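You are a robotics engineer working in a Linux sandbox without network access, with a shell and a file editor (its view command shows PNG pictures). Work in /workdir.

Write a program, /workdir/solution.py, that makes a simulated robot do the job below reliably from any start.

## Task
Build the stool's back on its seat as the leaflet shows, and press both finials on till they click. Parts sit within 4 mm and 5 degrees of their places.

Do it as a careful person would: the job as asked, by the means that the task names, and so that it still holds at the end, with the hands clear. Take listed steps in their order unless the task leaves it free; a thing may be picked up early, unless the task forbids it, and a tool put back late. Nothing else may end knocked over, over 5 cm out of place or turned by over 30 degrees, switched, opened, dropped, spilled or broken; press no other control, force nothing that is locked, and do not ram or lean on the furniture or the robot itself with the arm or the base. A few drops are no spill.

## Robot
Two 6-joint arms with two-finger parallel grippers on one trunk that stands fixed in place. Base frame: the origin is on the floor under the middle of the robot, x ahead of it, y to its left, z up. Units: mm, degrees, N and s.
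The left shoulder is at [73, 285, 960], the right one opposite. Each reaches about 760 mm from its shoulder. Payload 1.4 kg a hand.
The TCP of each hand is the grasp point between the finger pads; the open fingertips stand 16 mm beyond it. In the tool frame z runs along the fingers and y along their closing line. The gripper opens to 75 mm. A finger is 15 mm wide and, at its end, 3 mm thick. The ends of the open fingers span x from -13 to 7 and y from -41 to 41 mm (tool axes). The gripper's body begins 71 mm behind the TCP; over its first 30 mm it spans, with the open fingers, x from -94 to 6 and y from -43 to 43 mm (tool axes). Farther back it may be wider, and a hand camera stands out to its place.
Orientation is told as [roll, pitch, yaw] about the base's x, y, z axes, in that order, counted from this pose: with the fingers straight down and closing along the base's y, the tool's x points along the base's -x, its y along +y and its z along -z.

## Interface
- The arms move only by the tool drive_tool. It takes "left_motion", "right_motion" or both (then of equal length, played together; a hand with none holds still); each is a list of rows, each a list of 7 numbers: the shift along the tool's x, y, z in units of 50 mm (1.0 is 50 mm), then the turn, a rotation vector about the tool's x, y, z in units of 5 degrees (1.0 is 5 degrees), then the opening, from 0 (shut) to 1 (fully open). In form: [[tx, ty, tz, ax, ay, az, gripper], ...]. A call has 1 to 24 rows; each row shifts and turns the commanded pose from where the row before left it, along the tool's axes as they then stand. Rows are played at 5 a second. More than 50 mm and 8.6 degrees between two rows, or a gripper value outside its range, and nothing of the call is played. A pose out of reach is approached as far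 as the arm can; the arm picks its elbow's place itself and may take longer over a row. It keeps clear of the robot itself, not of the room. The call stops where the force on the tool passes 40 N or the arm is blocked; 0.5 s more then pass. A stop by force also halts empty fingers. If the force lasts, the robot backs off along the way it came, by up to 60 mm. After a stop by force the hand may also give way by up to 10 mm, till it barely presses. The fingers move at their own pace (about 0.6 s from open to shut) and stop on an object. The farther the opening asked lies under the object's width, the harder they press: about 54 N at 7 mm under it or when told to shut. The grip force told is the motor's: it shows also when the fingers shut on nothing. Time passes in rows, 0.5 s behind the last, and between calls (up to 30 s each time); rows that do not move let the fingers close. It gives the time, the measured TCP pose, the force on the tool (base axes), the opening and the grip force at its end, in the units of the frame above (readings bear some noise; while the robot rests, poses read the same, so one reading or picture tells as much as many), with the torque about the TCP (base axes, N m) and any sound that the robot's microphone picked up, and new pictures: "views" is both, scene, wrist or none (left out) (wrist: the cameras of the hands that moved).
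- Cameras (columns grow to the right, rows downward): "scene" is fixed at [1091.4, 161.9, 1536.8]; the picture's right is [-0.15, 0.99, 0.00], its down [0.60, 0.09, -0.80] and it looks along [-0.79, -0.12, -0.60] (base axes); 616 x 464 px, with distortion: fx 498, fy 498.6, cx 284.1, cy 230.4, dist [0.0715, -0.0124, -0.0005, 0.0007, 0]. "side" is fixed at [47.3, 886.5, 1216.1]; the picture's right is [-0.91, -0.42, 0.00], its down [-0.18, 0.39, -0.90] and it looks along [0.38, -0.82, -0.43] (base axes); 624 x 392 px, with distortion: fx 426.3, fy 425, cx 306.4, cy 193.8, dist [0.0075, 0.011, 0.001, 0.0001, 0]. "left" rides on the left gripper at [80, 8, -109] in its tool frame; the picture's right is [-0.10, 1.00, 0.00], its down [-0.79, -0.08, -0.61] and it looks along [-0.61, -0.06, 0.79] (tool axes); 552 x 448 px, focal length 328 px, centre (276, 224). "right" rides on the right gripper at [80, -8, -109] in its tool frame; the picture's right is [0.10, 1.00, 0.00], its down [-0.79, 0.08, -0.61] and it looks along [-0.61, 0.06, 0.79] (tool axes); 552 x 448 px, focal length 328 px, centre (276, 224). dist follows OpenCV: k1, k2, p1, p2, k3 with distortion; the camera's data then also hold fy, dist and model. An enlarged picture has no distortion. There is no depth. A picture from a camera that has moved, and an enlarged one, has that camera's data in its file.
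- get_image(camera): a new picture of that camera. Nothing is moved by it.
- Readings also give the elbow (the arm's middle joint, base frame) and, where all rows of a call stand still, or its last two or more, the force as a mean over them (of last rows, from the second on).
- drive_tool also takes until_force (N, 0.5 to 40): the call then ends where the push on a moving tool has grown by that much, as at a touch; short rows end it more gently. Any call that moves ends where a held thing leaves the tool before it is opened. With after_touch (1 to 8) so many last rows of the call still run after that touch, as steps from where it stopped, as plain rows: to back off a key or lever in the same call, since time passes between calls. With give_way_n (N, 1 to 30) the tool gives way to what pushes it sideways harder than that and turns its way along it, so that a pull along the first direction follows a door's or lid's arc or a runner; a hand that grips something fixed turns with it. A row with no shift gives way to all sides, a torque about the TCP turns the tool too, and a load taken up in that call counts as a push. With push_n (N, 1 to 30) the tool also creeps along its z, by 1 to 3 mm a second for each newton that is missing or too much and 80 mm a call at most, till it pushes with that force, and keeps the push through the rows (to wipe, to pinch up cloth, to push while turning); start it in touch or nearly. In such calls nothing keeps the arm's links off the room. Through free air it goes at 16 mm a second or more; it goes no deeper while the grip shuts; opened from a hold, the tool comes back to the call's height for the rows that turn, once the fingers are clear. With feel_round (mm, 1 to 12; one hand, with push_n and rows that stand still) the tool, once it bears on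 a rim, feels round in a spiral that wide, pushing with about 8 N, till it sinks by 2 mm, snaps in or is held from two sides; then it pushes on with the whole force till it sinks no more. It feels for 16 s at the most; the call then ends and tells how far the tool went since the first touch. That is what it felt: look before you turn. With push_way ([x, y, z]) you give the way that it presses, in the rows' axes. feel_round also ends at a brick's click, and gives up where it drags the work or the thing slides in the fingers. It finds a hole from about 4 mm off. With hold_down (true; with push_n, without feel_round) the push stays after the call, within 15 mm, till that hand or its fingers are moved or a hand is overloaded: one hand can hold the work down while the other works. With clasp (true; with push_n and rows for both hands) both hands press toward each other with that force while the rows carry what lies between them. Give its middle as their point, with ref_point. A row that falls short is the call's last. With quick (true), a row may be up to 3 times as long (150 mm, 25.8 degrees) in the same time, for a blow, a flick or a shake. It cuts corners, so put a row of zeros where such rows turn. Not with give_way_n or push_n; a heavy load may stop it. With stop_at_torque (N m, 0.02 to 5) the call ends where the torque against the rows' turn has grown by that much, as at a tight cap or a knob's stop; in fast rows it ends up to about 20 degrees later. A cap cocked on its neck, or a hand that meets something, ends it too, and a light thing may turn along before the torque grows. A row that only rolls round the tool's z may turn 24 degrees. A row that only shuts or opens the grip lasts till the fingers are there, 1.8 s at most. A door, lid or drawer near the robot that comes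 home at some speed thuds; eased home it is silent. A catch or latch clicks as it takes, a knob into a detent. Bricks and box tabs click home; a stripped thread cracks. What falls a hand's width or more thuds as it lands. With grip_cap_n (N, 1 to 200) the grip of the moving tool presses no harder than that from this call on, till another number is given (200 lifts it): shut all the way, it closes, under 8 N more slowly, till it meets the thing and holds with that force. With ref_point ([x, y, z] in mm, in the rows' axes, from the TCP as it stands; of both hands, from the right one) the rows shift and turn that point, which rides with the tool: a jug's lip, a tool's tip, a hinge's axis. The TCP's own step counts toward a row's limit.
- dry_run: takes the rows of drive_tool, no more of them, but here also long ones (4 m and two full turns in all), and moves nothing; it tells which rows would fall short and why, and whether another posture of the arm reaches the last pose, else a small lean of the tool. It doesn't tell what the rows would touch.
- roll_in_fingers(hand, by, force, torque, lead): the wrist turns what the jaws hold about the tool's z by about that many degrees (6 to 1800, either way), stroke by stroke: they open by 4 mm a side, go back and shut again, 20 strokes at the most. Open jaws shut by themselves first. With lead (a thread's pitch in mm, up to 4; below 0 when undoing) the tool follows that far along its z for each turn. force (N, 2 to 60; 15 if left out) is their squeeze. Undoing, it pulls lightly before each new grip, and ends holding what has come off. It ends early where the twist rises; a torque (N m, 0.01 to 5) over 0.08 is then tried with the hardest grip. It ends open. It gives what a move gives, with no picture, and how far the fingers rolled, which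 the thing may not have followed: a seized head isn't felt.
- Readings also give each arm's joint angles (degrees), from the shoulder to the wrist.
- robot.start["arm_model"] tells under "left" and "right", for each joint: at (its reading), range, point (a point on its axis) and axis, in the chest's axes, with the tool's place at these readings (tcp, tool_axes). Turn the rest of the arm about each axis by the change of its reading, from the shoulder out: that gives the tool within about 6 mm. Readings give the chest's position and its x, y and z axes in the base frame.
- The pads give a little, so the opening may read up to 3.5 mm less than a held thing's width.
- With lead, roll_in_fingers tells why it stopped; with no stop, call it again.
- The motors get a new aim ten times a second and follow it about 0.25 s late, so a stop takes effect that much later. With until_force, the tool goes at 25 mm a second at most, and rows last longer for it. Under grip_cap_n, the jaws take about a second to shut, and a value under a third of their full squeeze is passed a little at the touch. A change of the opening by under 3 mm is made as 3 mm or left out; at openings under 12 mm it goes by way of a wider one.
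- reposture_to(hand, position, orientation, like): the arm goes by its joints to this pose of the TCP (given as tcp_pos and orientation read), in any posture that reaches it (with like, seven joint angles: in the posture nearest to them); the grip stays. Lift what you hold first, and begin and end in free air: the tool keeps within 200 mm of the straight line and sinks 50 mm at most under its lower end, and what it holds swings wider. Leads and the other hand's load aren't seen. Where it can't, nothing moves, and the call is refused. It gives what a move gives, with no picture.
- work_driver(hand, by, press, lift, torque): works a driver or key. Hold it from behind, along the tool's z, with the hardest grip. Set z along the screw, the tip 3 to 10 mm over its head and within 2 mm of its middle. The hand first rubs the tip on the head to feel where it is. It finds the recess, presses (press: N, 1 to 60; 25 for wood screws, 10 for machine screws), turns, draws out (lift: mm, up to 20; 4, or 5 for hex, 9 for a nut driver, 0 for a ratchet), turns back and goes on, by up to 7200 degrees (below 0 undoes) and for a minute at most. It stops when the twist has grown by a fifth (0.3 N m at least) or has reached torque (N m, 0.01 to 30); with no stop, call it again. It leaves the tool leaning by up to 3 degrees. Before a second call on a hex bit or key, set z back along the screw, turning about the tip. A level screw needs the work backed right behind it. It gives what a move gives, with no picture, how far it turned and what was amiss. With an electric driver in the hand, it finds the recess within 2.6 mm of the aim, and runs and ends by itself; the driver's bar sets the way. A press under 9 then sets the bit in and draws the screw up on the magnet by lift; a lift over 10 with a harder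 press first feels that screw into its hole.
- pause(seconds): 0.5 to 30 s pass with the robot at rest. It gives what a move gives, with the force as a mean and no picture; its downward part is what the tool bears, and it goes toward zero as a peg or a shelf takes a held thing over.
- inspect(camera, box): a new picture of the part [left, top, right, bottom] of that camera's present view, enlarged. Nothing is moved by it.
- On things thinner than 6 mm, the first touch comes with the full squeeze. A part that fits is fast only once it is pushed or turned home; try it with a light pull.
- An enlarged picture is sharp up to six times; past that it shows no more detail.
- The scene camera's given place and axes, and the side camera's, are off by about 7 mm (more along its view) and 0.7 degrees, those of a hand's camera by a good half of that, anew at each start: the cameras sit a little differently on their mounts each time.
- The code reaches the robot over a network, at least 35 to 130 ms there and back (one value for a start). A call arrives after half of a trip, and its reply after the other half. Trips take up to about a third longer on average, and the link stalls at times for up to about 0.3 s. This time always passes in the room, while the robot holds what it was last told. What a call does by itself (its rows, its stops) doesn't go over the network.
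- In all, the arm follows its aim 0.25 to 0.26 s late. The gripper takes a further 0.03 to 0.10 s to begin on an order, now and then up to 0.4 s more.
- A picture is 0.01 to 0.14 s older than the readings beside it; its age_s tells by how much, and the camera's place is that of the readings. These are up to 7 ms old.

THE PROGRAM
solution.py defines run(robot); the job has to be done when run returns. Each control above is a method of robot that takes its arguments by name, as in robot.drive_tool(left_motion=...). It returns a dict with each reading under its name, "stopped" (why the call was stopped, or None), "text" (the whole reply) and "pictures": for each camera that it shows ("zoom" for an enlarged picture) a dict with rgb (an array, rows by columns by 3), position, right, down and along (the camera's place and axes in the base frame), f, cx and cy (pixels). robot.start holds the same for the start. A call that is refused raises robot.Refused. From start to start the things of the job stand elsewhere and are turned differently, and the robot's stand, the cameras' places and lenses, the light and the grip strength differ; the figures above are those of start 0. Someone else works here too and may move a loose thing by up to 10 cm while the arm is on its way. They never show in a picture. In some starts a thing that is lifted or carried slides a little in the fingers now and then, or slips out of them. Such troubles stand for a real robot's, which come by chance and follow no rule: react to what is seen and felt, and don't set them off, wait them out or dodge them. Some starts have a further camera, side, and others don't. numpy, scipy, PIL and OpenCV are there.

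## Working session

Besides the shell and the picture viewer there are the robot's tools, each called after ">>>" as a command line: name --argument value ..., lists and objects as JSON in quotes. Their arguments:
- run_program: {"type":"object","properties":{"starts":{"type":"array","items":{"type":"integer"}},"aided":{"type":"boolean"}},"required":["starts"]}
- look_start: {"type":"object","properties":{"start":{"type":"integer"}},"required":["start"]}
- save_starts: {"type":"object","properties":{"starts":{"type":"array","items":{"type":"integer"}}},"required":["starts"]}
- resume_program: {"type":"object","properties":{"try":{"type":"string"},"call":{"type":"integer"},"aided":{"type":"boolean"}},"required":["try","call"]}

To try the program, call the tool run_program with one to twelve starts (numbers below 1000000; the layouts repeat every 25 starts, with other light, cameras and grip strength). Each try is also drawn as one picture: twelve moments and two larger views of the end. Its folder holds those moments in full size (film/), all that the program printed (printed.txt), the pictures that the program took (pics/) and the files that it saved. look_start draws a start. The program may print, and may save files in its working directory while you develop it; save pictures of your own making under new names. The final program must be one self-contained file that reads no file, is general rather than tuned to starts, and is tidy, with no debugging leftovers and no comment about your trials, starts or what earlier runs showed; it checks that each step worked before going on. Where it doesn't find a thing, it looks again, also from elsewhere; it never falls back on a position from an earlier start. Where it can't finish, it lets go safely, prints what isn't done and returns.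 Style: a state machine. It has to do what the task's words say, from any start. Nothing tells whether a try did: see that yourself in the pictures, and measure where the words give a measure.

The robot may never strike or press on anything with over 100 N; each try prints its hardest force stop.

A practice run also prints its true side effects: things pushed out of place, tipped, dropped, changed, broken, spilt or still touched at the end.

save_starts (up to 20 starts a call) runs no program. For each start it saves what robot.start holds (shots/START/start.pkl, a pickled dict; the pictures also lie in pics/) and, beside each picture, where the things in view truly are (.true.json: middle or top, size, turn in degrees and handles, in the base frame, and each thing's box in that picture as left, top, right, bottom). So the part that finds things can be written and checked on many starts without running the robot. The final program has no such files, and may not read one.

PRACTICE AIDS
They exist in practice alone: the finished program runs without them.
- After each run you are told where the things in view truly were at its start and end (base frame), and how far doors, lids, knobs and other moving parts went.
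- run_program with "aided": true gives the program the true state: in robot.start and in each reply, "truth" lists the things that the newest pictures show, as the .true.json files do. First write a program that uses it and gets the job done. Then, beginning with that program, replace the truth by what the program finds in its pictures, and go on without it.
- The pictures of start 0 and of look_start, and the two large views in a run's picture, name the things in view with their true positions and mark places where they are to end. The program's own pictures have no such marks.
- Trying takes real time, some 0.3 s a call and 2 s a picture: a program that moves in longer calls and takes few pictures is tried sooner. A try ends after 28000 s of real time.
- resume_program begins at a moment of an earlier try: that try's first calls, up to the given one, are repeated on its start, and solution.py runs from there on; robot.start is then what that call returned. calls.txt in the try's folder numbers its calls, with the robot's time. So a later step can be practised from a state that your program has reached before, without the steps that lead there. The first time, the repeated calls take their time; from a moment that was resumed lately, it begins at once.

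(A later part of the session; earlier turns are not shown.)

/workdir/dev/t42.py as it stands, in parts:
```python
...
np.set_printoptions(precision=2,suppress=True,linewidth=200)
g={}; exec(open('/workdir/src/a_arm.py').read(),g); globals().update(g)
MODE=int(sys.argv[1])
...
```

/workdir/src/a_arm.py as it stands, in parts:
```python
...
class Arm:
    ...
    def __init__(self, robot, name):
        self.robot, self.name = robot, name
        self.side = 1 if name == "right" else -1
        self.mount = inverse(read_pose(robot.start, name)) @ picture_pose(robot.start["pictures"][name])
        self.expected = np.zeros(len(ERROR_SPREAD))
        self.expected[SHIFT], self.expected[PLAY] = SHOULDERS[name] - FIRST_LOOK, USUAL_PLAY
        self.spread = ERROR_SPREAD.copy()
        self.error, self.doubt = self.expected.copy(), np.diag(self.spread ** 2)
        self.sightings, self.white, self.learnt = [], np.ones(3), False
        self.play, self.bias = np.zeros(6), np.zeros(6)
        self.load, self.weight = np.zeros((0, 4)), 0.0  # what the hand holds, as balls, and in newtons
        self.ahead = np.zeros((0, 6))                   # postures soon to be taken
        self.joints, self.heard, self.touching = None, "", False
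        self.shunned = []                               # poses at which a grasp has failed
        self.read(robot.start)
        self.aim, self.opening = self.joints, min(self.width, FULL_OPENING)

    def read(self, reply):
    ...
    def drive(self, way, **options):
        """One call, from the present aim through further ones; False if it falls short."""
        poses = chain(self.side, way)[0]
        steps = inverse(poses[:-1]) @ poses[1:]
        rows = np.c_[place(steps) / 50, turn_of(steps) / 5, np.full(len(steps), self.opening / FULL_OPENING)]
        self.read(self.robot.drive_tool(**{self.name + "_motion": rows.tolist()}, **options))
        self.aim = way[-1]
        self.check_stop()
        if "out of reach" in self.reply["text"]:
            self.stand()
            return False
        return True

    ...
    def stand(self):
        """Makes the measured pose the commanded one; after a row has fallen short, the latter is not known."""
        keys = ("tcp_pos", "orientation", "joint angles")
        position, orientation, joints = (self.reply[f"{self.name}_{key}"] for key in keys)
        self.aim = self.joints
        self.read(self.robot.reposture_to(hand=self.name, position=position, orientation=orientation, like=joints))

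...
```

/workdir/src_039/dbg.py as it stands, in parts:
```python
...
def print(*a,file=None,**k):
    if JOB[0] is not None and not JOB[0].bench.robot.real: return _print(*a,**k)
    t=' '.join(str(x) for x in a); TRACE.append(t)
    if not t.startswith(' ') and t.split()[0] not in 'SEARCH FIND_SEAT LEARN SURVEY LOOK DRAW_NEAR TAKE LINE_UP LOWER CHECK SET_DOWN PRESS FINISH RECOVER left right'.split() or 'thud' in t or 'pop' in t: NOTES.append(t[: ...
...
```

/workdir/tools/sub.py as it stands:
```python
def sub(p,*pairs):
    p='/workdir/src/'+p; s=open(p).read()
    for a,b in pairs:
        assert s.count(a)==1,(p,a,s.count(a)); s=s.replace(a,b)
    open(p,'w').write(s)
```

```bash
cd /workdir; cat src/d_bench.py; cat tmp/c2.txt
```

```text
# ------------------------------------------------------------------------------------------- bench

ARC_MIDDLE = np.array([95.0, 0, 0])
PARKED = np.array([-12.0, -12, 100, 62, 90, 0])
FIXTURES = {
    "table": box([-600, -1200, TABLE - 100], [900, 1200, TABLE]),
    "seat": box([-146, -161, TABLE], [30, 161, 0], 25),
    "seat's round": box([-161, -161, TABLE], [161, 161, 0], 161),
    "seat's left stop": box([-101, 165, TABLE], [-27, 191, -12]),
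    "seat's right stop": box([-101, -191, TABLE], [-27, -165, -12]),
    "seat's front stop": box([165, -37, TABLE], [191, 37, -12]),
    "leaflet": box([212, 55, TABLE], [500, 560, 240]),
}


class Bench:
    """The two arms, their cameras and what is known to stand round them."""

    def __init__(self, robot):
        self.robot = robot
        self.arms = self.left, self.right = Arm(robot, "left"), Arm(robot, "right")
        self.space = Space(self.arms)
        self.space.boxes["unseen"] = box([-600, -1200, TABLE - 100], [900, 1200, 165])

    def other(self, arm):
        return self.right if arm is self.left else self.left

    def nearest_first(self, point):
        return sorted(self.arms, key=lambda arm: norm(arm.foot - point))

    def picture(self, arm, around=None, ignore=()):
        """A new view; with around, enlarged to show those points."""
        if around is None:
            picture = self.robot.get_image(camera=arm.name)["pictures"][arm.name]
        else:
            pixels = rays(arm.pose @ arm.lens(), around) * FOCAL + PICTURE / 2
            size = PICTURE * np.clip(((np.ptp(pixels, axis=0) + 50) / PICTURE).max(), 0.25, 1)
            low = np.clip((pixels.min(0) + pixels.max(0) - size) / 2, 0, PICTURE - size)
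            edges = [int(edge) for edge in (*low, *low + size)]
            picture = self.robot.inspect(camera=arm.name, box=edges)["pictures"]["zoom"]
        return View(arm, picture, self.space, ignore)

    def park(self, arm):
        if abs(arm.joints - PARKED).max() > 5:
            arm.sweep(self.space.route(arm, PARKED))

    def travel(self, arm, pose):
        """Takes the hand to a pose; the other arm makes way first where it has to."""
        goal, other = arm.solve(pose), self.other(arm)
        if room(goal) < 1:
            raise Trouble(f"the {arm.name} arm cannot reach the place")
        balls = arm.balls(np.linspace(arm.joints, goal, 12)[4:])
        if (ball_distance(balls[..., :3], [other.balls(other.joints)], 100.0) - balls[..., 3]).min() < 45:
            self.park(other)
        try:
            waypoints = self.space.route(arm, goal)
        except Trouble:
            self.park(other)
            waypoints = self.space.route(arm, goal)
        arm.sweep(waypoints)

    def go_look(self, arm, target, azimuth, elevation, distance, roll=0.0, above=16.0, see=None, ignore=()):
        """Brings the camera near the wanted place, where it is free and sees the points see; False if it cannot."""
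        changes = CHANCE.normal(size=(400, 5)) * np.linspace(0, 1.8, 400)[:, None]
        wanted = np.array([azimuth, elevation, distance, roll, above])
        azimuth, elevation, distance, roll, above = (wanted + changes * [14, 7, 0.12 * distance, 12, 2.0]).T
        elevation = np.radians(np.minimum(elevation, 86))[:, None]
        eyes = target + distance[:, None] * (np.cos(elevation) * heading(azimuth) + np.sin(elevation) * UP)
        joints = arm.solve(eye_pose(eyes, target, roll, above) @ inverse(arm.lens()))
        good = np.flatnonzero((room(joints) > 7) & (joints[:, 2] > 32))  # a stretched arm is unsteady
        good = good[self.space.clearance(arm, joints[good]) > 25][:150]
        costs = (changes[good] ** 2).sum(1)
        if see is not None and len(good):
            costs -= 60 * self.space.in_sight(eyes[good], see, [self.other(arm).screen()], ignore).mean(1)
        for goal in joints[good[np.argsort(costs)][:3]]:
            try:
                waypoints = self.space.route(arm, goal)
            except Trouble:
                continue
            arm.sweep(waypoints)
            return True
        return False

    def look_down(self, target, turn=0.0, elevation=60, distance=330, **options):
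        """A view of a point by the nearer arm that can take one, from that arm's side turned by turn; or None."""
        for arm, scale in product(self.nearest_first(target), (1, 1.35)):
            other = self.other(arm)
            if norm((place(other.pose) - target)[:2]) < 260:
                self.park(other)
            arm.opening, azimuth = FULL_OPENING, bearing(arm.foot - target) + arm.side * turn
            if self.go_look(arm, target, azimuth, elevation, scale * distance, **options):
                return self.picture(arm, ignore=options.get("ignore", ()))
        return None

    def find_seat(self):
        """Finds the arc of holes and makes it the frame of all places."""
        arm = self.left
        for target in [(70, 0, 0), (70, 140, 0), (70, -140, 0), (200, 0, 0), (-30, 0, 0)]:
            if not self.go_look(arm, np.array(target, float), 170, 53, 420):
                continue
            view = self.picture(arm)
            arc = find_arc(view)
            if arc is None:
                continue
            for each in self.arms:
                each.expected[SHIFT] = at(inverse(arc), SHOULDERS[each.name] - FIRST_LOOK)
                each.expected[0] = -each.side * turn_of(arc)[2]
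                each.spread[0], each.spread[SHIFT] = 5, 35
                each.error, each.doubt = each.expected.copy(), np.diag(each.spread ** 2)
            if register(view, least=6):
                self.space.boxes = dict(FIXTURES)
                self.space.boxes["unseen left"] = box([-200, 230, TABLE], [900, 1200, 120])
                self.space.boxes["unseen right"] = box([-200, -1200, TABLE], [900, -215, 175])
                return view
            for each in self.arms:
                each.error[SHIFT], each.error[0] = SHOULDERS[each.name] - FIRST_LOOK, 0
        raise Trouble("the seat's holes were not found")

    def learn_arm(self, arm):
        """Looks at the holes from several sides, to learn the arm's errors and the camera's place and tint."""
        home, views = bearing(arm.foot - ARC_MIDDLE), []
        for azimuth, elevation, distance, roll in [
                (0, 55, 380, 0), (-28, 45, 330, 25), (25, 40, 330, -25), (0, 55, 290, 35), (-8, 22, 260, 0),
                (-35, 30, 270, -20), (15, 50, 300, 0), (-15, 35, 300, 10), (0, 45, 350, -15)]:
            if len(views) < 5 and self.go_look(arm, ARC_MIDDLE, home + arm.side * azimuth, elevation, distance, roll):
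                view = self.picture(arm)
                views += [view] if register(view, least=5) else []
        if len(views) < 4:
            raise Trouble(f"the {arm.name} arm's errors could not be learnt")
        arm.white, close_views = table_white(views), []
        for azimuth in (0, 20, -20, 35):
            if self.go_look(arm, np.zeros(3), home + azimuth, 48, 250, above=6):
                close_views.append(self.picture(arm))
                shift = find_fingertips(close_views)
                if shift is not None:
                    arm.expected[LENS_SHIFT], arm.spread[LENS_SHIFT] = shift, [0.7, 0.4, 0.9]
                    calibrate(arm, 3)
                    register(close_views[-1])
                    arm.learnt = True
                    return views + close_views
        raise Trouble(f"the {arm.name} fingertips were not found")

    def survey(self, views):
        """Maps the rack and adds to the views; returns the pegs in the rack as part and pose."""
        for x, y, elevation in [(20, 350, 58), (-110, -340, 74), (40, -340, 60), (220, -300, 54)]:
            views += filter(None, [self.look_down(np.array([x, y, TABLE]), 0, elevation, 450, above=19)])
        middle, rack_views = np.r_[np.mean(find_rack(views), 0), 40], []
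        for turn in (-15, 35, -52):
            rack_views += filter(None, [self.look_down(middle, turn, 50, 400, above=17)])
        if len(rack_views) < 2:
            raise Trouble("the rack could not be looked at")
        views += rack_views
        low, high = find_rack(views)
        self.space.boxes["rack"] = box([*low, TABLE], [*high, RACK_TOP])
        pegs = find_pegs(rack_views, low - 10, high + 10)
        feet = np.array([place(pose)[:2] for _, pose in pegs])
        if len(pegs) > 5:  # they tell the rack's place better than its outline does
            self.space.boxes["rack"] = box([*feet.min(0) - RACK_RIM, TABLE], [*feet.max(0) + RACK_RIM, RACK_TOP])
        return pegs
```

```bash
cd /workdir; grep -m3 -n "bias" runs/039_start508/trace.txt | cut -c1-220; grep -n "bias" src/dbg.py | cut -c1-250; cat tmp/c2.txt
```

```text
11:   approach right 3 miss [-1.3 -0.2 -1.4] bias [ 0.2 -0.3 -0.3  0.1  0.  -0.1]
20:   approach right 3 miss [ 0.8 -0.3  1.9] bias [-0.1 -0.1  0.1 -0.5 -0.1  0. ]
24:   approach right 3 miss [-0.4  0.9  0.2] bias [-0.  -0.1  0.1 -0.5 -0.2 -0. ]
56:    print('   approach',s.name,s.robot.n-n,'miss',*(apply(s.pose_at(s.joints),P)-apply(pose,P)),'bias',s.bias)
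```

```bash
cd /workdir; python - <<'E'
import glob,re,numpy as np
for f in sorted(glob.glob('runs/03[5689]_start*/trace.txt')):
    b=[max(abs(float(x)) for x in m.split()) for m in re.findall(r'bias \[([^\]]*)\]',open(f).read())]
    b=np.array(b)
    if len(b) and (b>1.5).any(): print(f[5:17],len(b),(b>1.5).sum(),(b>1.9).sum(),(b>2.5).sum(),b.max())
E
cat tmp/c2.txt
```

```text
036_start300 41 1 0 0 1.6
036_start314 32 4 1 1 4.0
036_start316 35 1 1 1 2.9
036_start318 28 1 1 0 2.1
036_start320 32 6 4 1 3.8
038_start323 33 1 0 0 1.6
038_start334 20 4 0 0 1.9
038_start345 39 14 14 9 16.8
038_start370 35 2 2 2 2.7
038_start445 34 2 2 1 3.5
039_start503 35 2 1 0 2.0
039_start504 31 3 2 0 2.4
039_start506 41 3 2 2 2.6
039_start508 67 34 29 29 4.3
039_start520 38 2 1 1 3.9
039_start570 37 2 2 1 3.1
```

```bash
cd /workdir; PYTHONPATH=tools python - <<'E'
from sub import sub
sub('a_arm.py',
('''            self.stand()
            self.bias = np.zeros(6)
''','''            self.bias = np.zeros(6)
            self.stand()
'''))
E
sleep 100; cat tmp/c2.txt; sh tools/b.sh; awk 'length>120' src/[a-y]_*.py
```

```text
(no output)
```

>>> run_program --starts '[620,645,606,608,603,605,611,609,601,614,616,618]'

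```text
start 620: the program ran to its end; ended at 1218 s after 533 calls; force stops 0; side effects: none; picture: runs/040_start620/film.png
truly, at the start (base frame, mm): back post middle [575.0, -290.0, 842.0], turned -90.0 degrees; spindle middle [505.0, -150.0, 827.0], turned -90.0 degrees; spindle middle [435.0, -220.0, 827.0], turned -90.0 degrees; spindle middle [505.0, -220.0, 827.0], turned -90.0 degrees; spindle middle [505.0, -290.0, 827.0], turned -90.0 degrees; spindle middle [575.0, -220.0, 827.0], turned -90.0 degrees; spindle middle [435.0, -150.0, 827.0], turned -90.0 degrees; back post middle [575.0, -150.0, 842.0], turned -90.0 degrees; back rail middle [436.0, 493.0, 756.0], turned 69.0 degrees; ball finial middle [736.0, -256.0, 754.0], turned 121.0 degrees; ball finial middle [366.0, -336.0, 754.0], turned -136.0 degrees; stool seat middle [458.0, 100.0, 754.0], turned -90.0 degrees
truly, at the end (base frame, mm): back post middle [500.0, -22.0, 845.0], turned -75.0 degrees; spindle middle [565.0, 36.0, 830.0], turned -65.0 degrees; spindle middle [565.0, 164.0, 830.0], turned -37.0 degrees; spindle middle [580.0, 78.0, 830.0], turned -48.0 degrees; spindle middle [580.0, 122.0, 830.0], turned -59.0 degrees; spindle middle [537.0, 1.0, 830.0], turned -68.0 degrees; spindle middle [537.0, 199.0, 830.0], turned -44.0 degrees; back post middle [500.0, 222.0, 845.0], turned -67.0 degrees; back rail middle [539.0, 100.0, 914.0], turned -90.0 degrees; ball finial middle [500.0, 222.0, 949.0], turned -126.0 degrees; ball finial middle [500.0, -22.0, 949.0], turned -136.0 degrees; stool seat middle [458.0, 100.0, 754.0], turned -90.0 degrees
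the rail was not gripped | the finial is out of reach | the finial is out of reach | the finial is out of reach | END #533 t=1218 placed 11

start 645: the program ran to its end; ended at 1103 s after 486 calls; force stops 0; side effects: none; picture: runs/040_start645/film.png
truly, at the start (base frame, mm): back post middle [575.0, -290.0, 842.0], turned -90.0 degrees; spindle middle [505.0, -150.0, 827.0], turned -90.0 degrees; spindle middle [435.0, -220.0, 827.0], turned -90.0 degrees; spindle middle [505.0, -220.0, 827.0], turned -90.0 degrees; spindle middle [505.0, -290.0, 827.0], turned -90.0 degrees; spindle middle [575.0, -220.0, 827.0], turned -90.0 degrees; spindle middle [435.0, -150.0, 827.0], turned -90.0 degrees; back post middle [575.0, -150.0, 842.0], turned -90.0 degrees; back rail middle [436.0, 493.0, 756.0], turned 69.0 degrees; ball finial middle [736.0, -256.0, 754.0], turned 121.0 degrees; ball finial middle [366.0, -336.0, 754.0], turned -136.0 degrees; stool seat middle [458.0, 100.0, 754.0], turned -90.0 degrees
truly, at the end (base frame, mm): back post middle [500.0, -22.0, 845.0], turned -74.0 degrees; spindle middle [565.0, 36.0, 830.0], turned -65.0 degrees; spindle middle [565.0, 164.0, 830.0], turned -34.0 degrees; spindle middle [580.0, 78.0, 830.0], turned -48.0 degrees; spindle middle [580.0, 122.0, 830.0], turned -56.0 degrees; spindle middle [537.0, 1.0, 830.0], turned -68.0 degrees; spindle middle [537.0, 199.0, 830.0], turned -43.0 degrees; back post middle [500.0, 222.0, 845.0], turned -65.0 degrees; back rail middle [539.0, 100.0, 914.0], turned -90.0 degrees; ball finial middle [500.0, -23.0, 949.0], turned -101.0 degrees; ball finial middle [500.0, 222.0, 949.0], turned -94.0 degrees; stool seat middle [457.0,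 100.0, 754.0], turned -90.0 degrees
END #486 t=1103 placed 11

start 606: the program ran to its end; ended at 1084 s after 483 calls; force stops 0; side effects: none; picture: runs/040_start606/film.png
truly, at the start (base frame, mm): back post middle [525.0, -340.0, 842.0], turned -90.0 degrees; spindle middle [455.0, -200.0, 827.0], turned -90.0 degrees; spindle middle [385.0, -270.0, 827.0], turned -90.0 degrees; spindle middle [455.0, -270.0, 827.0], turned -90.0 degrees; spindle middle [455.0, -340.0, 827.0], turned -90.0 degrees; spindle middle [525.0, -270.0, 827.0], turned -90.0 degrees; spindle middle [385.0, -200.0, 827.0], turned -90.0 degrees; back post middle [525.0, -200.0, 842.0], turned -90.0 degrees; back rail middle [493.0, 378.0, 756.0], turned 119.0 degrees; ball finial middle [509.0, -430.0, 754.0], turned 25.0 degrees; ball finial middle [338.0, -332.0, 754.0], turned -116.0 degrees; stool seat middle [408.0, 50.0, 754.0], turned -90.0 degrees
truly, at the end (base frame, mm): back post middle [450.0, -72.0, 845.0], turned -52.0 degrees; spindle middle [530.0, 72.0, 830.0], turned -15.0 degrees; spindle middle [530.0, 28.0, 830.0], turned -16.0 degrees; spindle middle [515.0, -14.0, 830.0], turned -55.0 degrees; spindle middle [487.0, 149.0, 830.0], turned -44.0 degrees; spindle middle [487.0, -49.0, 830.0], turned -60.0 degrees; spindle middle [515.0, 114.0, 830.0], turned 12.0 degrees; back post middle [450.0, 172.0, 845.0], turned -88.0 degrees; back rail middle [489.0, 50.0, 914.0], turned -90.0 degrees; ball finial middle [450.0, -72.0, 949.0], turned -88.0 degrees; ball finial middle [450.0, 172.0, 949.0], turned -31.0 degrees; stool seat middle [408.0, 50.0, 754.0], turned -90.0 degrees
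the finial is not seen in front of the hand | END #483 t=1084 placed 11

start 608: the program ran to its end; ended at 1180 s after 538 calls; force stops 0; side effects: none; picture: runs/040_start608/film.png
truly, at the start (base frame, mm): back post middle [625.0, -440.0, 842.0], turned -90.0 degrees; spindle middle [555.0, -300.0, 827.0], turned -90.0 degrees; spindle middle [485.0, -370.0, 827.0], turned -90.0 degrees; spindle middle [555.0, -370.0, 827.0], turned -90.0 degrees; spindle middle [555.0, -440.0, 827.0], turned -90.0 degrees; spindle middle [625.0, -370.0, 827.0], turned -90.0 degrees; spindle middle [485.0, -300.0, 827.0], turned -90.0 degrees; back post middle [625.0, -300.0, 842.0], turned -90.0 degrees; back rail middle [487.0, 306.0, 756.0], turned 130.0 degrees; ball finial middle [436.0, -314.0, 754.0], turned 160.0 degrees; ball finial middle [336.0, -304.0, 754.0], turned 57.0 degrees; stool seat middle [508.0, -50.0, 754.0], turned -90.0 degrees
truly, at the end (base frame, mm): back post middle [550.0, -172.0, 845.0], turned -79.0 degrees; spindle middle [630.0, -28.0, 830.0], turned -24.0 degrees; spindle middle [615.0, 14.0, 830.0], turned -29.0 degrees; spindle middle [630.0, -72.0, 830.0], turned -29.0 degrees; spindle middle [615.0, -114.0, 830.0], turned -37.0 degrees; spindle middle [587.0, -149.0, 830.0], turned -64.0 degrees; spindle middle [587.0, 49.0, 830.0], turned -58.0 degrees; back post middle [550.0, 72.0, 845.0], turned -56.0 degrees; back rail middle [589.0, -50.0, 914.0], turned -90.0 degrees; ball finial middle [550.0, -172.0, 949.0], turned 120.0 degrees; ball finial middle [550.0, 72.0, 949.0], turned -131.0 degrees
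the finial is not where it was | the left finial does not go in | END #538 t=1180 placed 11

start 603: the program ran to its end; ended at 1046 s after 457 calls; force stops 0; side effects: none; picture: runs/040_start603/film.png
truly, at the start (base frame, mm): back post middle [575.0, -390.0, 842.0], turned -90.0 degrees; spindle middle [505.0, -250.0, 827.0], turned -90.0 degrees; spindle middle [435.0, -320.0, 827.0], turned -90.0 degrees; spindle middle [505.0, -320.0, 827.0], turned -90.0 degrees; spindle middle [505.0, -390.0, 827.0], turned -90.0 degrees; spindle middle [575.0, -320.0, 827.0], turned -90.0 degrees; spindle middle [435.0, -250.0, 827.0], turned -90.0 degrees; back post middle [575.0, -250.0, 842.0], turned -90.0 degrees; back rail middle [472.0, 368.0, 756.0], turned -50.0 degrees; ball finial middle [486.0, -494.0, 754.0], turned -106.0 degrees; ball finial middle [329.0, -254.0, 754.0], turned 154.0 degrees; stool seat middle [458.0, 0.0, 754.0], turned -90.0 degrees
truly, at the end (base frame, mm): back post middle [500.0, -122.0, 845.0], turned -60.0 degrees; spindle middle [580.0, -22.0, 830.0], turned -47.0 degrees; spindle middle [565.0, 64.0, 830.0], turned -11.0 degrees; spindle middle [580.0, 22.0, 830.0], turned -24.0 degrees; spindle middle [565.0, -64.0, 830.0], turned -38.0 degrees; spindle middle [537.0, -99.0, 830.0], turned -67.0 degrees; spindle middle [537.0, 99.0, 830.0], turned -69.0 degrees; back post middle [499.0, 122.0, 845.0], turned -91.0 degrees; back rail middle [539.0, 0.0, 914.0], turned -90.0 degrees; ball finial middle [500.0, -122.0, 949.0], turned 75.0 degrees; ball finial middle [500.0, 122.0, 949.0], turned -129.0 degrees
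the finial is not seen in front of the hand | END #457 t=1046 placed 11

start 605: the program ran to its end; ended at 1084 s after 487 calls; force stops 0; side effects: none; picture: runs/040_start605/film.png
truly, at the start (base frame, mm): back post middle [475.0, -340.0, 842.0], turned -90.0 degrees; spindle middle [405.0, -200.0, 827.0], turned -90.0 degrees; spindle middle [335.0, -270.0, 827.0], turned -90.0 degrees; spindle middle [405.0, -270.0, 827.0], turned -90.0 degrees; spindle middle [405.0, -340.0, 827.0], turned -90.0 degrees; spindle middle [475.0, -270.0, 827.0], turned -90.0 degrees; spindle middle [335.0, -200.0, 827.0], turned -90.0 degrees; back post middle [475.0, -200.0, 842.0], turned -90.0 degrees; back rail middle [429.0, 371.0, 756.0], turned -36.0 degrees; ball finial middle [557.0, -9.0, 754.0], turned 156.0 degrees; ball finial middle [210.0, -198.0, 754.0], turned -105.0 degrees; stool seat middle [357.0, 50.0, 754.0], turned -90.0 degrees
truly, at the end (base frame, mm): back post middle [400.0, -72.0, 845.0], turned -82.0 degrees; spindle middle [465.0, 115.0, 830.0], turned -1.0 degrees; spindle middle [480.0, 28.0, 830.0], turned 5.0 degrees; spindle middle [465.0, -14.0, 830.0], turned -30.0 degrees; spindle middle [480.0, 73.0, 830.0], turned -34.0 degrees; spindle middle [438.0, -49.0, 830.0], turned -61.0 degrees; spindle middle [437.0, 149.0, 830.0], turned -55.0 degrees; back post middle [400.0, 172.0, 845.0], turned -111.0 degrees; back rail middle [439.0, 50.0, 914.0], turned -90.0 degrees; ball finial middle [400.0, 172.0, 949.0], turned -45.0 degrees; ball finial middle [400.0, -72.0, 949.0], turned 40.0 degrees; stool seat middle [358.0, 50.0, 754.0], turned -90.0 degrees; leaflet middle [721.0, 444.0, 873.0],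 turned -87.0 degrees
the left finial does not go in | END #487 t=1084 placed 11

start 611: the program ran to its end; ended at 1256 s after 544 calls; force stops 1, the hardest at 40 N; side effects: none; picture: runs/040_start611/film.png
truly, at the start (base frame, mm): back post middle [575.0, -290.0, 842.0], turned -90.0 degrees; spindle middle [505.0, -150.0, 827.0], turned -90.0 degrees; spindle middle [435.0, -220.0, 827.0], turned -90.0 degrees; spindle middle [505.0, -220.0, 827.0], turned -90.0 degrees; spindle middle [505.0, -290.0, 827.0], turned -90.0 degrees; spindle middle [575.0, -220.0, 827.0], turned -90.0 degrees; spindle middle [435.0, -150.0, 827.0], turned -90.0 degrees; back post middle [575.0, -150.0, 842.0], turned -90.0 degrees; back rail middle [506.0, 460.0, 756.0], turned 62.0 degrees; ball finial middle [344.0, -97.0, 754.0], turned 144.0 degrees; ball finial middle [707.0, -106.0, 754.0], turned -47.0 degrees; stool seat middle [458.0, 100.0, 754.0], turned -90.0 degrees
truly, at the end (base frame, mm): back post middle [501.0, -22.0, 845.0], turned -73.0 degrees; spindle middle [566.0, 37.0, 830.0], turned -65.0 degrees; spindle middle [580.0, 124.0, 830.0], turned -27.0 degrees; spindle middle [581.0, 79.0, 830.0], turned -57.0 degrees; spindle middle [565.0, 166.0, 830.0], turned -37.0 degrees; spindle middle [538.0, 2.0, 830.0], turned -70.0 degrees; spindle middle [537.0, 200.0, 830.0], turned -51.0 degrees; back post middle [499.0, 224.0, 845.0], turned -62.0 degrees; back rail middle [539.0, 101.0, 914.0], turned -90.0 degrees; ball finial middle [501.0, -22.0, 949.0], turned 118.0 degrees; ball finial middle [499.0, 224.0, 949.0], turned -153.0 degrees; stool seat middle [458.0, 101.0, 754.0], turned -90.0 degrees
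the left arm cannot reach the place | the rail cannot be put there as it is held | STOPPED 310 stopped (left hand): the force on the tool passed its limit at 40 N (the readings are from after t | the rail cannot be put there as it is held | the finial is not seen in front of the hand | the left finial does not go in | END #544 t=1256 placed 11

start 609: the program ran to its end; ended at 998 s after 449 calls; force stops 0; side effects: none; picture: runs/040_start609/film.png
truly, at the start (base frame, mm): back post middle [525.0, -290.0, 842.0], turned -90.0 degrees; spindle middle [455.0, -150.0, 827.0], turned -90.0 degrees; spindle middle [385.0, -220.0, 827.0], turned -90.0 degrees; spindle middle [455.0, -220.0, 827.0], turned -90.0 degrees; spindle middle [455.0, -290.0, 827.0], turned -90.0 degrees; spindle middle [525.0, -220.0, 827.0], turned -90.0 degrees; spindle middle [385.0, -150.0, 827.0], turned -90.0 degrees; back post middle [525.0, -150.0, 842.0], turned -90.0 degrees; back rail middle [388.0, 466.0, 756.0], turned -97.0 degrees; ball finial middle [603.0, -206.0, 754.0], turned 69.0 degrees; ball finial middle [603.0, -381.0, 754.0], turned 15.0 degrees; stool seat middle [408.0, 100.0, 754.0], turned -90.0 degrees
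truly, at the end (base frame, mm): back post middle [450.0, -22.0, 845.0], turned -65.0 degrees; spindle middle [530.0, 123.0, 830.0], turned -16.0 degrees; spindle middle [530.0, 78.0, 830.0], turned -19.0 degrees; spindle middle [515.0, 36.0, 830.0], turned -61.0 degrees; spindle middle [515.0, 164.0, 830.0], turned -8.0 degrees; spindle middle [487.0, 1.0, 830.0], turned -62.0 degrees; spindle middle [487.0, 199.0, 830.0], turned -51.0 degrees; back post middle [449.0, 223.0, 845.0], turned -102.0 degrees; back rail middle [489.0, 100.0, 914.0], turned -90.0 degrees; ball finial middle [449.0, 223.0, 949.0], turned -44.0 degrees; ball finial middle [450.0, -22.0, 949.0], turned -65.0 degrees; stool seat middle [408.0, 100.0, 754.0], turned -90.0 degrees; leaflet middle [699.0, 505.0, 873.0], turned -103.0 degrees
the left finial does not go in | END #449 t=998 placed 11

start 601: the program ran to its end; ended at 1015 s after 456 calls; force stops 0; side effects: none; picture: runs/040_start601/film.png
truly, at the start (base frame, mm): back post middle [575.0, -390.0, 842.0], turned -90.0 degrees; spindle middle [505.0, -250.0, 827.0], turned -90.0 degrees; spindle middle [435.0, -320.0, 827.0], turned -90.0 degrees; spindle middle [505.0, -320.0, 827.0], turned -90.0 degrees; spindle middle [505.0, -390.0, 827.0], turned -90.0 degrees; spindle middle [575.0, -320.0, 827.0], turned -90.0 degrees; spindle middle [435.0, -250.0, 827.0], turned -90.0 degrees; back post middle [575.0, -250.0, 842.0], turned -90.0 degrees; back rail middle [453.0, 358.0, 756.0], turned 3.0 degrees; ball finial middle [535.0, -198.0, 754.0], turned 47.0 degrees; ball finial middle [303.0, -199.0, 754.0], turned -33.0 degrees; stool seat middle [458.0, 0.0, 754.0], turned -90.0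 degrees
truly, at the end (base frame, mm): back post middle [499.0, -122.0, 845.0], turned -81.0 degrees; spindle middle [580.0, -22.0, 830.0], turned -46.0 degrees; spindle middle [537.0, 99.0, 830.0], turned -30.0 degrees; spindle middle [580.0, 22.0, 830.0], turned -6.0 degrees; spindle middle [565.0, -64.0, 830.0], turned -39.0 degrees; spindle middle [537.0, -99.0, 830.0], turned -58.0 degrees; spindle middle [565.0, 64.0, 830.0], turned -16.0 degrees; back post middle [500.0, 122.0, 845.0], turned -53.0 degrees; back rail middle [539.0, 0.0, 914.0], turned -90.0 degrees; ball finial middle [500.0, -122.0, 949.0], turned 88.0 degrees; ball finial middle [500.0, 123.0, 949.0], turned 52.0 degrees
END #456 t=1015 placed 11

start 614: the program ran to its end; ended at 1094 s after 496 calls; force stops 0; side effects: none; picture: runs/040_start614/film.png
truly, at the start (base frame, mm): back post middle [575.0, -340.0, 842.0], turned -90.0 degrees; spindle middle [505.0, -200.0, 827.0], turned -90.0 degrees; spindle middle [435.0, -270.0, 827.0], turned -90.0 degrees; spindle middle [505.0, -270.0, 827.0], turned -90.0 degrees; spindle middle [505.0, -340.0, 827.0], turned -90.0 degrees; spindle middle [575.0, -270.0, 827.0], turned -90.0 degrees; spindle middle [435.0, -200.0, 827.0], turned -90.0 degrees; back post middle [575.0, -200.0, 842.0], turned -90.0 degrees; back rail middle [476.0, 375.0, 756.0], turned -143.0 degrees; ball finial middle [651.0, -44.0, 754.0], turned -7.0 degrees; ball finial middle [368.0, -159.0, 754.0], turned -56.0 degrees; stool seat middle [458.0, 50.0, 754.0], turned -90.0 degrees
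truly, at the end (base frame, mm): back post middle [499.0, -72.0, 845.0], turned -77.0 degrees; spindle middle [565.0, -14.0, 830.0], turned -64.0 degrees; spindle middle [580.0, 72.0, 830.0], turned -6.0 degrees; spindle middle [580.0, 28.0, 830.0], turned -43.0 degrees; spindle middle [565.0, 114.0, 830.0], turned -37.0 degrees; spindle middle [537.0, -49.0, 830.0], turned -62.0 degrees; spindle middle [537.0, 149.0, 830.0], turned -56.0 degrees; back post middle [500.0, 172.0, 845.0], turned -58.0 degrees; back rail middle [539.0, 50.0, 914.0], turned -90.0 degrees; ball finial middle [500.0, 172.0, 949.0], turned -176.0 degrees; ball finial middle [499.0, -72.0, 949.0], turned -121.0 degrees; stool seat middle [458.0, 50.0, 754.0], turned -90.0 degrees
the rail is not seen in front of the hand | the right finial does not go in | END #496 t=1094 placed 11

start 616: the program ran to its end; ended at 1120 s after 514 calls; force stops 0; side effects: none; picture: runs/040_start616/film.png
truly, at the start (base frame, mm): back post middle [525.0, -390.0, 842.0], turned -90.0 degrees; spindle middle [455.0, -250.0, 827.0], turned -90.0 degrees; spindle middle [385.0, -320.0, 827.0], turned -90.0 degrees; spindle middle [455.0, -320.0, 827.0], turned -90.0 degrees; spindle middle [455.0, -390.0, 827.0], turned -90.0 degrees; spindle middle [525.0, -320.0, 827.0], turned -90.0 degrees; spindle middle [385.0, -250.0, 827.0], turned -90.0 degrees; back post middle [525.0, -250.0, 842.0], turned -90.0 degrees; back rail middle [374.0, 322.0, 756.0], turned -143.0 degrees; ball finial middle [299.0, -260.0, 754.0], turned -123.0 degrees; ball finial middle [662.0, -382.0, 754.0], turned -111.0 degrees; stool seat middle [408.0, 0.0, 754.0], turned -90.0 degrees
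truly, at the end (base frame, mm): back post middle [450.0, -122.0, 845.0], turned -81.0 degrees; spindle middle [530.0, 22.0, 830.0], turned -14.0 degrees; spindle middle [530.0, -22.0, 830.0], turned 8.0 degrees; spindle middle [515.0, -64.0, 830.0], turned -44.0 degrees; spindle middle [487.0, 99.0, 830.0], turned -53.0 degrees; spindle middle [487.0, -99.0, 830.0], turned -57.0 degrees; spindle middle [515.0, 64.0, 830.0], turned 21.0 degrees; back post middle [450.0, 122.0, 845.0], turned -79.0 degrees; back rail middle [489.0, 0.0, 914.0], turned -90.0 degrees; ball finial middle [450.0, 123.0, 949.0], turned -91.0 degrees; ball finial middle [450.0, -123.0, 949.0], turned -126.0 degrees; leaflet middle [684.0, 405.0, 873.0], turned -91.0 degrees
the rail is not seen in front of the hand | the right finial does not go in | END #514 t=1120 placed 11

start 618: the program ran to its end; ended at 959 s after 433 calls; force stops 0; side effects: none; picture: runs/040_start618/film.png
truly, at the start (base frame, mm): back post middle [575.0, -340.0, 842.0], turned -90.0 degrees; spindle middle [505.0, -200.0, 827.0], turned -90.0 degrees; spindle middle [435.0, -270.0, 827.0], turned -90.0 degrees; spindle middle [505.0, -270.0, 827.0], turned -90.0 degrees; spindle middle [505.0, -340.0, 827.0], turned -90.0 degrees; spindle middle [575.0, -270.0, 827.0], turned -90.0 degrees; spindle middle [435.0, -200.0, 827.0], turned -90.0 degrees; back post middle [575.0, -200.0, 842.0], turned -90.0 degrees; back rail middle [495.0, 427.0, 756.0], turned -90.0 degrees; ball finial middle [327.0, -235.0, 754.0], turned -127.0 degrees; ball finial middle [722.0, -132.0, 754.0], turned 46.0 degrees; stool seat middle [458.0, 50.0, 754.0], turned -90.0 degrees
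truly, at the end (base frame, mm): back post middle [500.0, 172.0, 845.0], turned -94.0 degrees; spindle middle [565.0, -14.0, 830.0], turned -59.0 degrees; spindle middle [580.0, 72.0, 830.0], turned -24.0 degrees; spindle middle [580.0, 28.0, 830.0], turned -38.0 degrees; spindle middle [565.0, 114.0, 830.0], turned -38.0 degrees; spindle middle [537.0, -49.0, 830.0], turned -67.0 degrees; spindle middle [537.0, 149.0, 830.0], turned -57.0 degrees; back post middle [500.0, -72.0, 845.0], turned -46.0 degrees; back rail middle [539.0, 50.0, 914.0], turned -90.0 degrees; ball finial middle [500.0, -72.0, 949.0], turned -152.0 degrees; ball finial middle [500.0, 172.0, 949.0], turned 136.0 degrees; stool seat middle [458.0, 50.0, 754.0], turned -90.0 degrees
END #433 t=959 placed 11
```

```bash
cd /workdir; cat tmp/c2.txt | cut -c1-200; cp -r src src_040; for s in 611; do grep -n -B14 -A40 "cannot reach the place" runs/040_start$s/trace.txt | cut -c1-190; done
```

```text
038_start420 385 0 [(93, 132, -429), (93, 132, -429), (93, 132, -410), (93, 132, -429)]
039_start507 343 79 [(79, 12, -16), (79, 12, -16), (79, 108, -30), (79, 108, -4)]
039_start504 360 79 [(79, -96, -332), (79, -96, -332), (108, -87, -274), (79, -96, -332)]
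039_start504 385 0 [(79, -156, -21), (79, -156, -21), (79, -156, -11), (79, -156, -21)]
039_start506 418 0 [(79, 120, -65), (0, 0, 67), (0, 0, 46), (0, 0, 27)]
039_start506 446 0 [(79, -60, -342), (79, -60, -342), (79, -60, -335), (79, -60, -342)]
039_start506 469 0 [(79, 120, -39), (0, 0, 59), (0, 0, 31), (0, 0, 58)]
039_start506 495 0 [(79, 120, -22), (79, -108, -263), (79, -108, -270), (79, -108, -211)]
039_start506 505 79 [(0, 0, 15), (79, -96, -261), (79, -96, -249), (79, -96, -243)]
039_start506 602 79 [(0, 0, 1), (79, -132, -290), (79, -132, -299), (79, -120, -134)]
039_start506 614 79 [(0, 0, 63), (79, -132, -144), (79, -132, -134), (79, -132, -28)]
039_start506 655 0 [(79, -132, -284), (79, -132, -284), (79, -132, -257), (79, -132, -284)]
039_start508 763 79 [(122, 166, -217), (122, 152, -210), (79, 0, -70), (122, 152, -167)]
039_start508 772 79 [(79, -96, -189), (79, 72, -191), (79, -84, -110), (79, 72, -153)]
199-TAKE #287 t=613 left rail no. 9 at [ 55.3 365.4 -14.1] cost 9 tilt 45 head 76 -> rail
200-   fit rail #290 l [133.5 327.8 -32.2] moved [ 0.2  4.3 -1.6] lean 0.6@-80 yaw 151.7 q 0.56
201-   approach left 1 miss [-0.4 -0.1 -0. ] bias [-0.  -0.1  0.1 -0.3 -0.1  0. ]
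202-   grip 200 w 30.7 F [-4.2 -1.5  2.1]
203-LINE_UP #294 t=630 
204-   fit group #301 l [ 2.  -1.  -0.4] moved [ 1.9 -0.5 -0.3] lean 0.1@-138 yaw 0.3 q 0.65
205-   fit group #301 r [ 4.5 -1.9 -3.9] moved [ 4.2 -1.9 -3.5] lean 0.3@141 yaw -0.1 q 0.94
206-   fit rail #301 lr [  5.2   3.2 195.7] moved [-0.1 -1.1  0. ] lean 0.8@-73 yaw 2.8 q 0.72
207-   fit rail #301 lr [  5.1   3.2 196. ] moved [-0.2 -1.   0. ] lean 0.9@-58 yaw 2.8 q 0.73
208-   approach left 3 miss [-1.3  2.1 -1.7] [-0.6  2.1 -0.6] bias [ 0.2 -1.1  1.3 -0.7 -0.2  0.2]
209-   fit group #306 l [-0.1  0.4  0.2] moved [-0.2  0.7  0.3] lean 0.1@-142 yaw 0.2 q 0.34
210-   fit group #306 r [ 3.2 -2.4 -3.2] moved [ 2.9 -2.7 -2.8] lean 0.3@132 yaw -0.3 q 0.93
211-   fit rail #306 lr [  0.5  -0.  177.3] moved [ 1.2 -1.5 -0.5] lean 3.3@100 yaw -0.3 q 0.67
212-   fit rail #306 lr [  1.    0.5 178.3] moved [ 1.9 -1.  -0.7] lean 2.8@86 yaw -0.3 q 0.65
213:the left arm cannot reach the place
214-RECOVER #306 t=660 
215-   grip 200 w 29.8 F [ 2.5  0.1 -2.2]
216-LINE_UP #309 t=668 
217-the rail cannot be put there as it is held
218-RECOVER #309 t=668 
219-STOPPED 310 stopped (left hand): the force on the tool passed its limit at 40 N (the readings are from after the stop); the commanded pose is now the measured one
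220-   grip 200 w 29.8 F [ 8.9 -0.7 -0.1]
221-LINE_UP #311 t=671 
222-the rail cannot be put there as it is held
223-RECOVER #311 t=671 
224-   grip 200 w 29.8 F [ 7.8 -0.7 -0.3]
225-SET_DOWN #313 t=674 
226-   release: off [24.9 -4.7 17.1] lean 5.4@176 yaw 75.6 F [ 0.5  1.  -1.4] w 29.8
227-LOOK #319 t=690 
228-   fit rail #325 ll [-10.4 235.2 -29.2] moved [ 28.4 -13.2  -1.4] lean 0.1@62 yaw 77.8 q 0.92
229-TAKE #325 t=699 left rail no. 9 at [  8.4 321.8 -13.4] cost 7 tilt 34 head 12 -> rail
230-   fit rail #328 l [-12.9 233.1 -30.2] moved [-4.1 -1.8 -0.8] lean 0.2@170 yaw 78.8 q 0.93
231-   approach left 5 miss [1.9 0.2 1.2] bias [-0.9 -0.7  0.8  1.9  1.4 -2. ]
232-   grip 200 w 29.8 F [-2.9 -1.3  2.3]
233-LINE_UP #336 t=728 
234-   fit group #342 l [ 2.3 -2.5  4.1] moved [ 2.3 -2.3  4. ] lean 0.3@84 yaw -0.1 q 0.59
235-   fit group #342 r [ 4.5 -2.3 -2.7] moved [ 4.4 -1.8 -2.6] lean 0.3@106 yaw 0.1 q 0.94
236-   fit rail #342 lr [  7.7   5.7 210.3] moved [ 2.8 -2.2 -1.1] lean 4.2@-145 yaw 2.2 q 0.65
237-   fit rail #342 lr [  7.6   5.8 210.6] moved [ 2.9 -2.2 -1.6] lean 3.7@-140 yaw 2.1 q 0.67
238-   approach left 3 miss [1.4 1.7 2.2] [1.5 1.7 2.2] bias [ 0.2  1.4 -0.3  1.6  0.1  0.2]
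239-   fit group #347 l [1.7 0.4 4.5] moved [1.5 0.5 4.8] lean 0.2@172 yaw 0.1 q 0.76
240-   fit group #347 r [ 4.6 -1.7 -3.1] moved [ 4.3 -1.7 -2.6] lean 0.3@172 yaw -0.0 q 0.92
241-   fit rail #347 lr [  2.    1.3 181.7] moved [ 0.7 -0.9 -1.1] lean 0.2@76 yaw -0.4 q 0.71
242-   approach left 1 miss [0.1 1.4 1.8] [0.4 1.4 1.8] bias [ 0.2  1.5 -0.2  1.6  0.1  0.3]
243-   fit group #350 l [ 0.2 -1.3  4.5] moved [ 0.3 -1.1  4.3] lean 0.2@71 yaw -0.0 q 0.78
244-   fit group #350 r [ 4.  -2.5 -2.5] moved [ 3.7 -2.6 -2. ] lean 0.3@153 yaw -0.2 q 0.92
245-   fit rail #350 lr [  0.9   1.6 181.6] moved [ 0.7  0.3 -0.3] lean 0.1@-155 yaw -0.0 q 0.70
246-LOWER #350 t=755 
247-   sink: tcp off [ 1.  -0.2 -1. ] turn [-0.   0.5  0.2] F [ 6.9 -0.2  3.7] w 29.8
248-CHECK #351 t=761 
249-   release: off [ 1.1 -0.3 -0.7] lean 0.5@3 yaw 0.2 F [ 6.9 -0.2  3.7] w 29.8
250-   fit group #355 l [ 0.5 -1.6  1.6] moved [ 0.3 -0.4  1.8] lean 0.6@108 yaw 0.3 q 0.86
251-   fit group #355 r [ 4.7 -2.5 -2. ] moved [ 4.5 -2.2 -1.7] lean 0.3@116 yaw -0.0 q 0.93
252-   fit rail #355 lr [ -0.3  -0.  130.1] moved [-0.2  0.  -0.1] lean 0.2@-26 yaw 0.1 q 0.76
253-LOOK #355 t=765 
```

```bash
cd /workdir; for s in 614 616; do echo == $s; grep -n -B9 -A14 "rail is not seen" runs/040_start$s/trace.txt | cut -c1-190; done; echo == 620; grep -n -B10 -A12 "rail was not gripped" runs/040_start620/trace.txt | cut -c1-190
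```

```text
== 614
205-   fit rail #308 l [-29.6 399.5 -28.7] moved [-4.7  0.7  0.6] lean 0.5@-145 yaw -52.4 q 0.60
206-   approach left 1 miss [ 0.2  1.4 -2.4] bias [ 0.1 -0.2  0.1  0.   0.1  0.1]
207-   grip 200 w 30.4 F [-1.6  0.5  2.6]
208-SET_DOWN #312 t=679 
209-   release: off [3.4 0.4 4.1] lean 0.8@-155 yaw 29.7 F [-0.1 -0.1 -2.1] w 30.4
210-LOOK #319 t=695 
211-   fit rail #325 ll [-92.8 341.6 -29.2] moved [ 7.7  3.6 -1.1] lean 0.1@-120 yaw 24.7 q 0.93
212-TAKE #325 t=704 left rail no. 9 at [-12.3 378.6 -13.1] cost 9 tilt 34 head -35 -> rail
213-   fit rail #328 l [-96.8 353.4 -28.6] moved [-3.4 10.4  0.7] lean 0.1@-144 yaw 23.7 q 0.04
214:the rail is not seen in front of the hand
215-RECOVER #328 t=709 
216-LOOK #329 t=711 
217-   fit rail #335 ll [-53.5 348.6 -28.3] moved [ 45.9 -14.5   1.3] lean 0.4@-141 yaw 10.1 q 0.32
218-   fit rail #335 ll [-28.  348.6 -29.6] moved [19.1 15.   8.2] lean 6.6@-165 yaw 20.6 q 0.76
219-LOOK #335 t=720 
220-   fit rail #341 ll [-19.6 348.6 -29. ] moved [-2.8 -0.4 -0.3] lean 0.4@-118 yaw 25.9 q 0.92
221-TAKE #341 t=730 left rail no. 9 at [ 60.1 387.1 -12.5] cost 9 tilt 30 head -24 -> rail
222-   fit rail #344 l [-21.  346.7 -28.8] moved [-1.6 -1.7  0.4] lean 0.4@-160 yaw 25.9 q 0.91
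223-   approach left 2 miss [ 1.3  0.8 -0.2] bias [ 0.2 -0.2  0.2 -0.2  0.3  0.1]
224-   grip 200 w 30.4 F [-4.5 -2.3  1.7]
225-LINE_UP #349 t=749 
226-   fit group #355 l [ 1.5 -0.7  2.4] moved [ 1.9 -1.8  1.9] lean 0.4@24 yaw -0.7 q 0.53
227-   fit group #355 r [ 4.6 -3.4 -2.2] moved [ 4.5 -3.7 -2. ] lean 0.1@-139 yaw -0.1 q 0.87
228-   fit rail #355 lr [  4.1  -3.9 201.1] moved [ 5.6 -1.3  1.8] lean 1.8@-37 yaw 1.9 q 0.67
== 616
194-LOWER #274 t=566 
195-   sink: tcp off [-0.5  0.6  1. ] turn [ 0.1 -0.1  0.1] F [-1.6 -1.1  4.5] w 23.7
196-CHECK #275 t=570 
197-   release: off [-0.6  0.5  1. ] lean 0.2@-137 yaw 22.6 F [-1.6 -1.1  4.5] w 23.7
198-   fit post #279 rl [  48.9 -122.1  -20.3] moved [ 0.3  1.  -0.3] lean 0.2@123 yaw 22.5 q 0.77
199-LOOK #279 t=574 
200-   fit rail #285 ll [-77.3 396.8 -28.7] moved [ 2.6 -1.4  0.2] lean 0.3@-121 yaw -53.3 q 0.92
201-TAKE #285 t=584 left rail no. 9 at [-24.4 325.8 -12.9] cost 18 tilt 19 head -93 -> rail
202-   fit rail #288 l [-98.4 408.1 -27.6] moved [-25.2   8.3   0.8] lean 0.4@-74 yaw -56.6 q 0.19
203:the rail is not seen in front of the hand
204-RECOVER #288 t=591 
205-LOOK #289 t=593 
206-   fit rail #295 ll [-127.1  422.6  -28.5] moved [-49.6  25.9   0.1] lean 0.2@-95 yaw -53.1 q 0.97
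207-LOOK #295 t=603 
208-   fit rail #301 ll [-127.7  422.9  -28.4] moved [-0.8  0.1 -0. ] lean 0.6@-118 yaw -53.2 q 0.97
209-TAKE #301 t=612 left rail no. 9 at [-74.7 351.8 -12.8] cost 26 tilt 0 head 36 -> (array([-20., 375., -12.]), 0)
210-   fit rail #304 l [-129.7  422.7  -29.5] moved [ 0.6  1.8 -1. ] lean 0.4@-113 yaw -51.2 q 0.83
211-   approach left 2 miss [-1.  -0.1  0.5] bias [-0.  -0.1 -0.2  0.2  0.1  0.1]
212-   grip 200 w 30.4 F [-0.8  0.6  3.5]
213-SET_DOWN #309 t=632 
214-   release: off [ 3.5 -0.   0.6] lean 0.8@-148 yaw 29.6 F [-0.3 -0.2 -2.3] w 30.4
215-LOOK #317 t=650 
216-   fit rail #323 ll [-92.7 337.4 -28.8] moved [ 7.6 -0.2 -0.8] lean 0.2@101 yaw 24.9 q 0.95
217-TAKE #323 t=660 left rail no. 9 at [-12.4 374.8 -12.8] cost 8 tilt 35 head -40 -> rail
== 620
200-   sink: tcp off [0.6 0.2 0.3] turn [-0.  -0.1  0. ] F [-2.5 -1.3  4.3] w 24.1
201-CHECK #283 t=589 
202-   release: off [0.5 0.3 0.3] lean 0.1@163 yaw 30.0 F [-2.5 -1.3  4.3] w 24.1
203-   fit post #287 rl [  48.5 -122.2  -20.2] moved [-0.2  1.2 -0.2] lean 0.4@123 yaw 30.0 q 0.85
204-LOOK #287 t=593 
205-   fit rail #293 ll [ 64.9 367.1 -29.4] moved [-1.4 -1.1 -0.4] lean 0.7@-111 yaw 158.8 q 0.98
206-TAKE #293 t=603 left rail no. 9 at [-17.7 399.  -13.4] cost 9 tilt 45 head -266 -> rail
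207-   fit rail #296 l [ 72.2 379.3 -25.5] moved [ 7.8 13.6  3.9] lean 0.4@-114 yaw 157.9 q 0.37
208-   approach left 2 miss [-0.2 -1.2 -0.2] bias [-0.  -0.  -0.3  0.2  0.2  0.2]
209-   grip 200 w 0.0 F [ 0.6 -0.8  1.9]
210:the rail was not gripped
211-RECOVER #300 t=621 
212-LOOK #303 t=627 
213-   fit rail #309 ll [ 84.1 428.6 -28.9] moved [18.6 59.9  0.5] lean 0.5@-109 yaw 159.9 q 0.28
214-   fit rail #309 ll [113.  443.2 -30.4] moved [27.1  8.1 -0.3] lean 1.7@-77 yaw 164.1 q 0.98
215-LOOK #309 t=636 
216-   fit rail #315 ll [112.3 443.5 -30.5] moved [-0.7  0.4 -0.3] lean 1.7@-80 yaw 164.0 q 0.98
217-TAKE #315 t=645 left rail no. 9 at [ 27.2 467.5 -13.4] cost 10 tilt 46 head -260 -> rail
218-   fit rail #318 l [110.6 445.5 -29.8] moved [-1.7  1.7  1.5] lean 1.6@-56 yaw 164.2 q 0.80
219-   approach left 1 miss [0.1 0.  0.1] bias [ 0.   0.3 -0.5  0.6  0.2  0.3]
220-   grip 200 w 30.1 F [-1.8 -1.2  3.1]
221-LINE_UP #322 t=663 
222-   fit group #329 l [-0.4 -0.3 -0.7] moved [-0.5 -0.  -0.6] lean 0.1@134 yaw 0.2 q 0.84
```

```bash
cd /workdir; sed -n 300,316p runs/040_start611/calls.txt | cut -c1-260; ls runs/040_start611 runs/040_start611/pics | head -20; grep -n "fit rail" runs/039_start520/trace.txt | head -12 | cut -c1-150
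```

```text
300 646.0 s get_image
301 646.2 s inspect
302 653.0 s drive_tool
303 656.2 s drive_tool
304 659.5 s drive_tool
305 659.6 s get_image
306 659.7 s inspect
307 664.1 s pause
308 665.3 s drive_tool
309 668.0 s drive_tool
310 669.5 s pause
311 670.7 s drive_tool
312 672.4 s pause
313 673.6 s drive_tool
314 678.7 s drive_tool
315 680.3 s pause
316 683.5 s drive_tool
runs/040_start611:
calls.txt
film
film.png
log.pkl
pics
printed.txt
solution.py
states.pkl
trace.txt

runs/040_start611/pics:
000_left.json
000_left.png
000_right.json
000_right.png
000_scene.json
000_scene.png
000_side.json
000_side.png
214:   fit rail #309 ll [ 65.5 368.  -28.4] moved [-1.2 -1.4 -1.3] lean 1.0@-131 yaw 159.3 q 0.87
215:   fit rail #309 ll [ 65.3 368.5 -30.4] moved [ 0.   0.8 -1.4] lean 1.2@-113 yaw 159.1 q 0.85
217:   fit rail #312 l [ 64.7 371.4 -31.3] moved [-0.8  3.  -2. ] lean 1.0@-100 yaw 159.5 q 0.43
221:   fit rail #319 ll [ 66.2 367.5 -29.2] moved [ 0.7 -0.7 -0.6] lean 1.5@-121 yaw 159.3 q 0.94
223:   fit rail #322 l [ 62.6 369.6 -32. ] moved [-3.3  3.1 -2.3] lean 0.8@-112 yaw 158.8 q 0.43
227:   fit rail #329 ll [ 65.  368.9 -29.6] moved [-1.2  1.2 -0.2] lean 1.8@-115 yaw 159.4 q 0.80
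228:   fit rail #329 ll [ 65.5 369.9 -33.6] moved [ 0.7  0.2 -1.8] lean 2.8@-82 yaw 159.7 q 0.80
230:   fit rail #332 l [ 66.4 373.5 -33.2] moved [ 1.4  4.8 -3.9] lean 0.4@-160 yaw 159.6 q 0.55
234:   fit rail #339 ll [ 65.8 368.3 -30.4] moved [ 0.9 -0.4 -0.5] lean 1.6@-108 yaw 159.3 q 0.90
236:   fit rail #342 l [ 67.3 372.  -30.5] moved [ 0.9  1.9 -0.2] lean 1.5@-110 yaw 160.6 q 0.57
242:   fit rail #360 ll [  8.6 248.7 -28.1] moved [ 3.1 -1.5 -0. ] lean 0.0@-132 yaw 106.8 q 0.84
243:   fit rail #360 ll [  8.8 248.8 -29.6] moved [ 0.2 -0.1 -0.3] lean 0.8@-88 yaw 106.8 q 0.85
```

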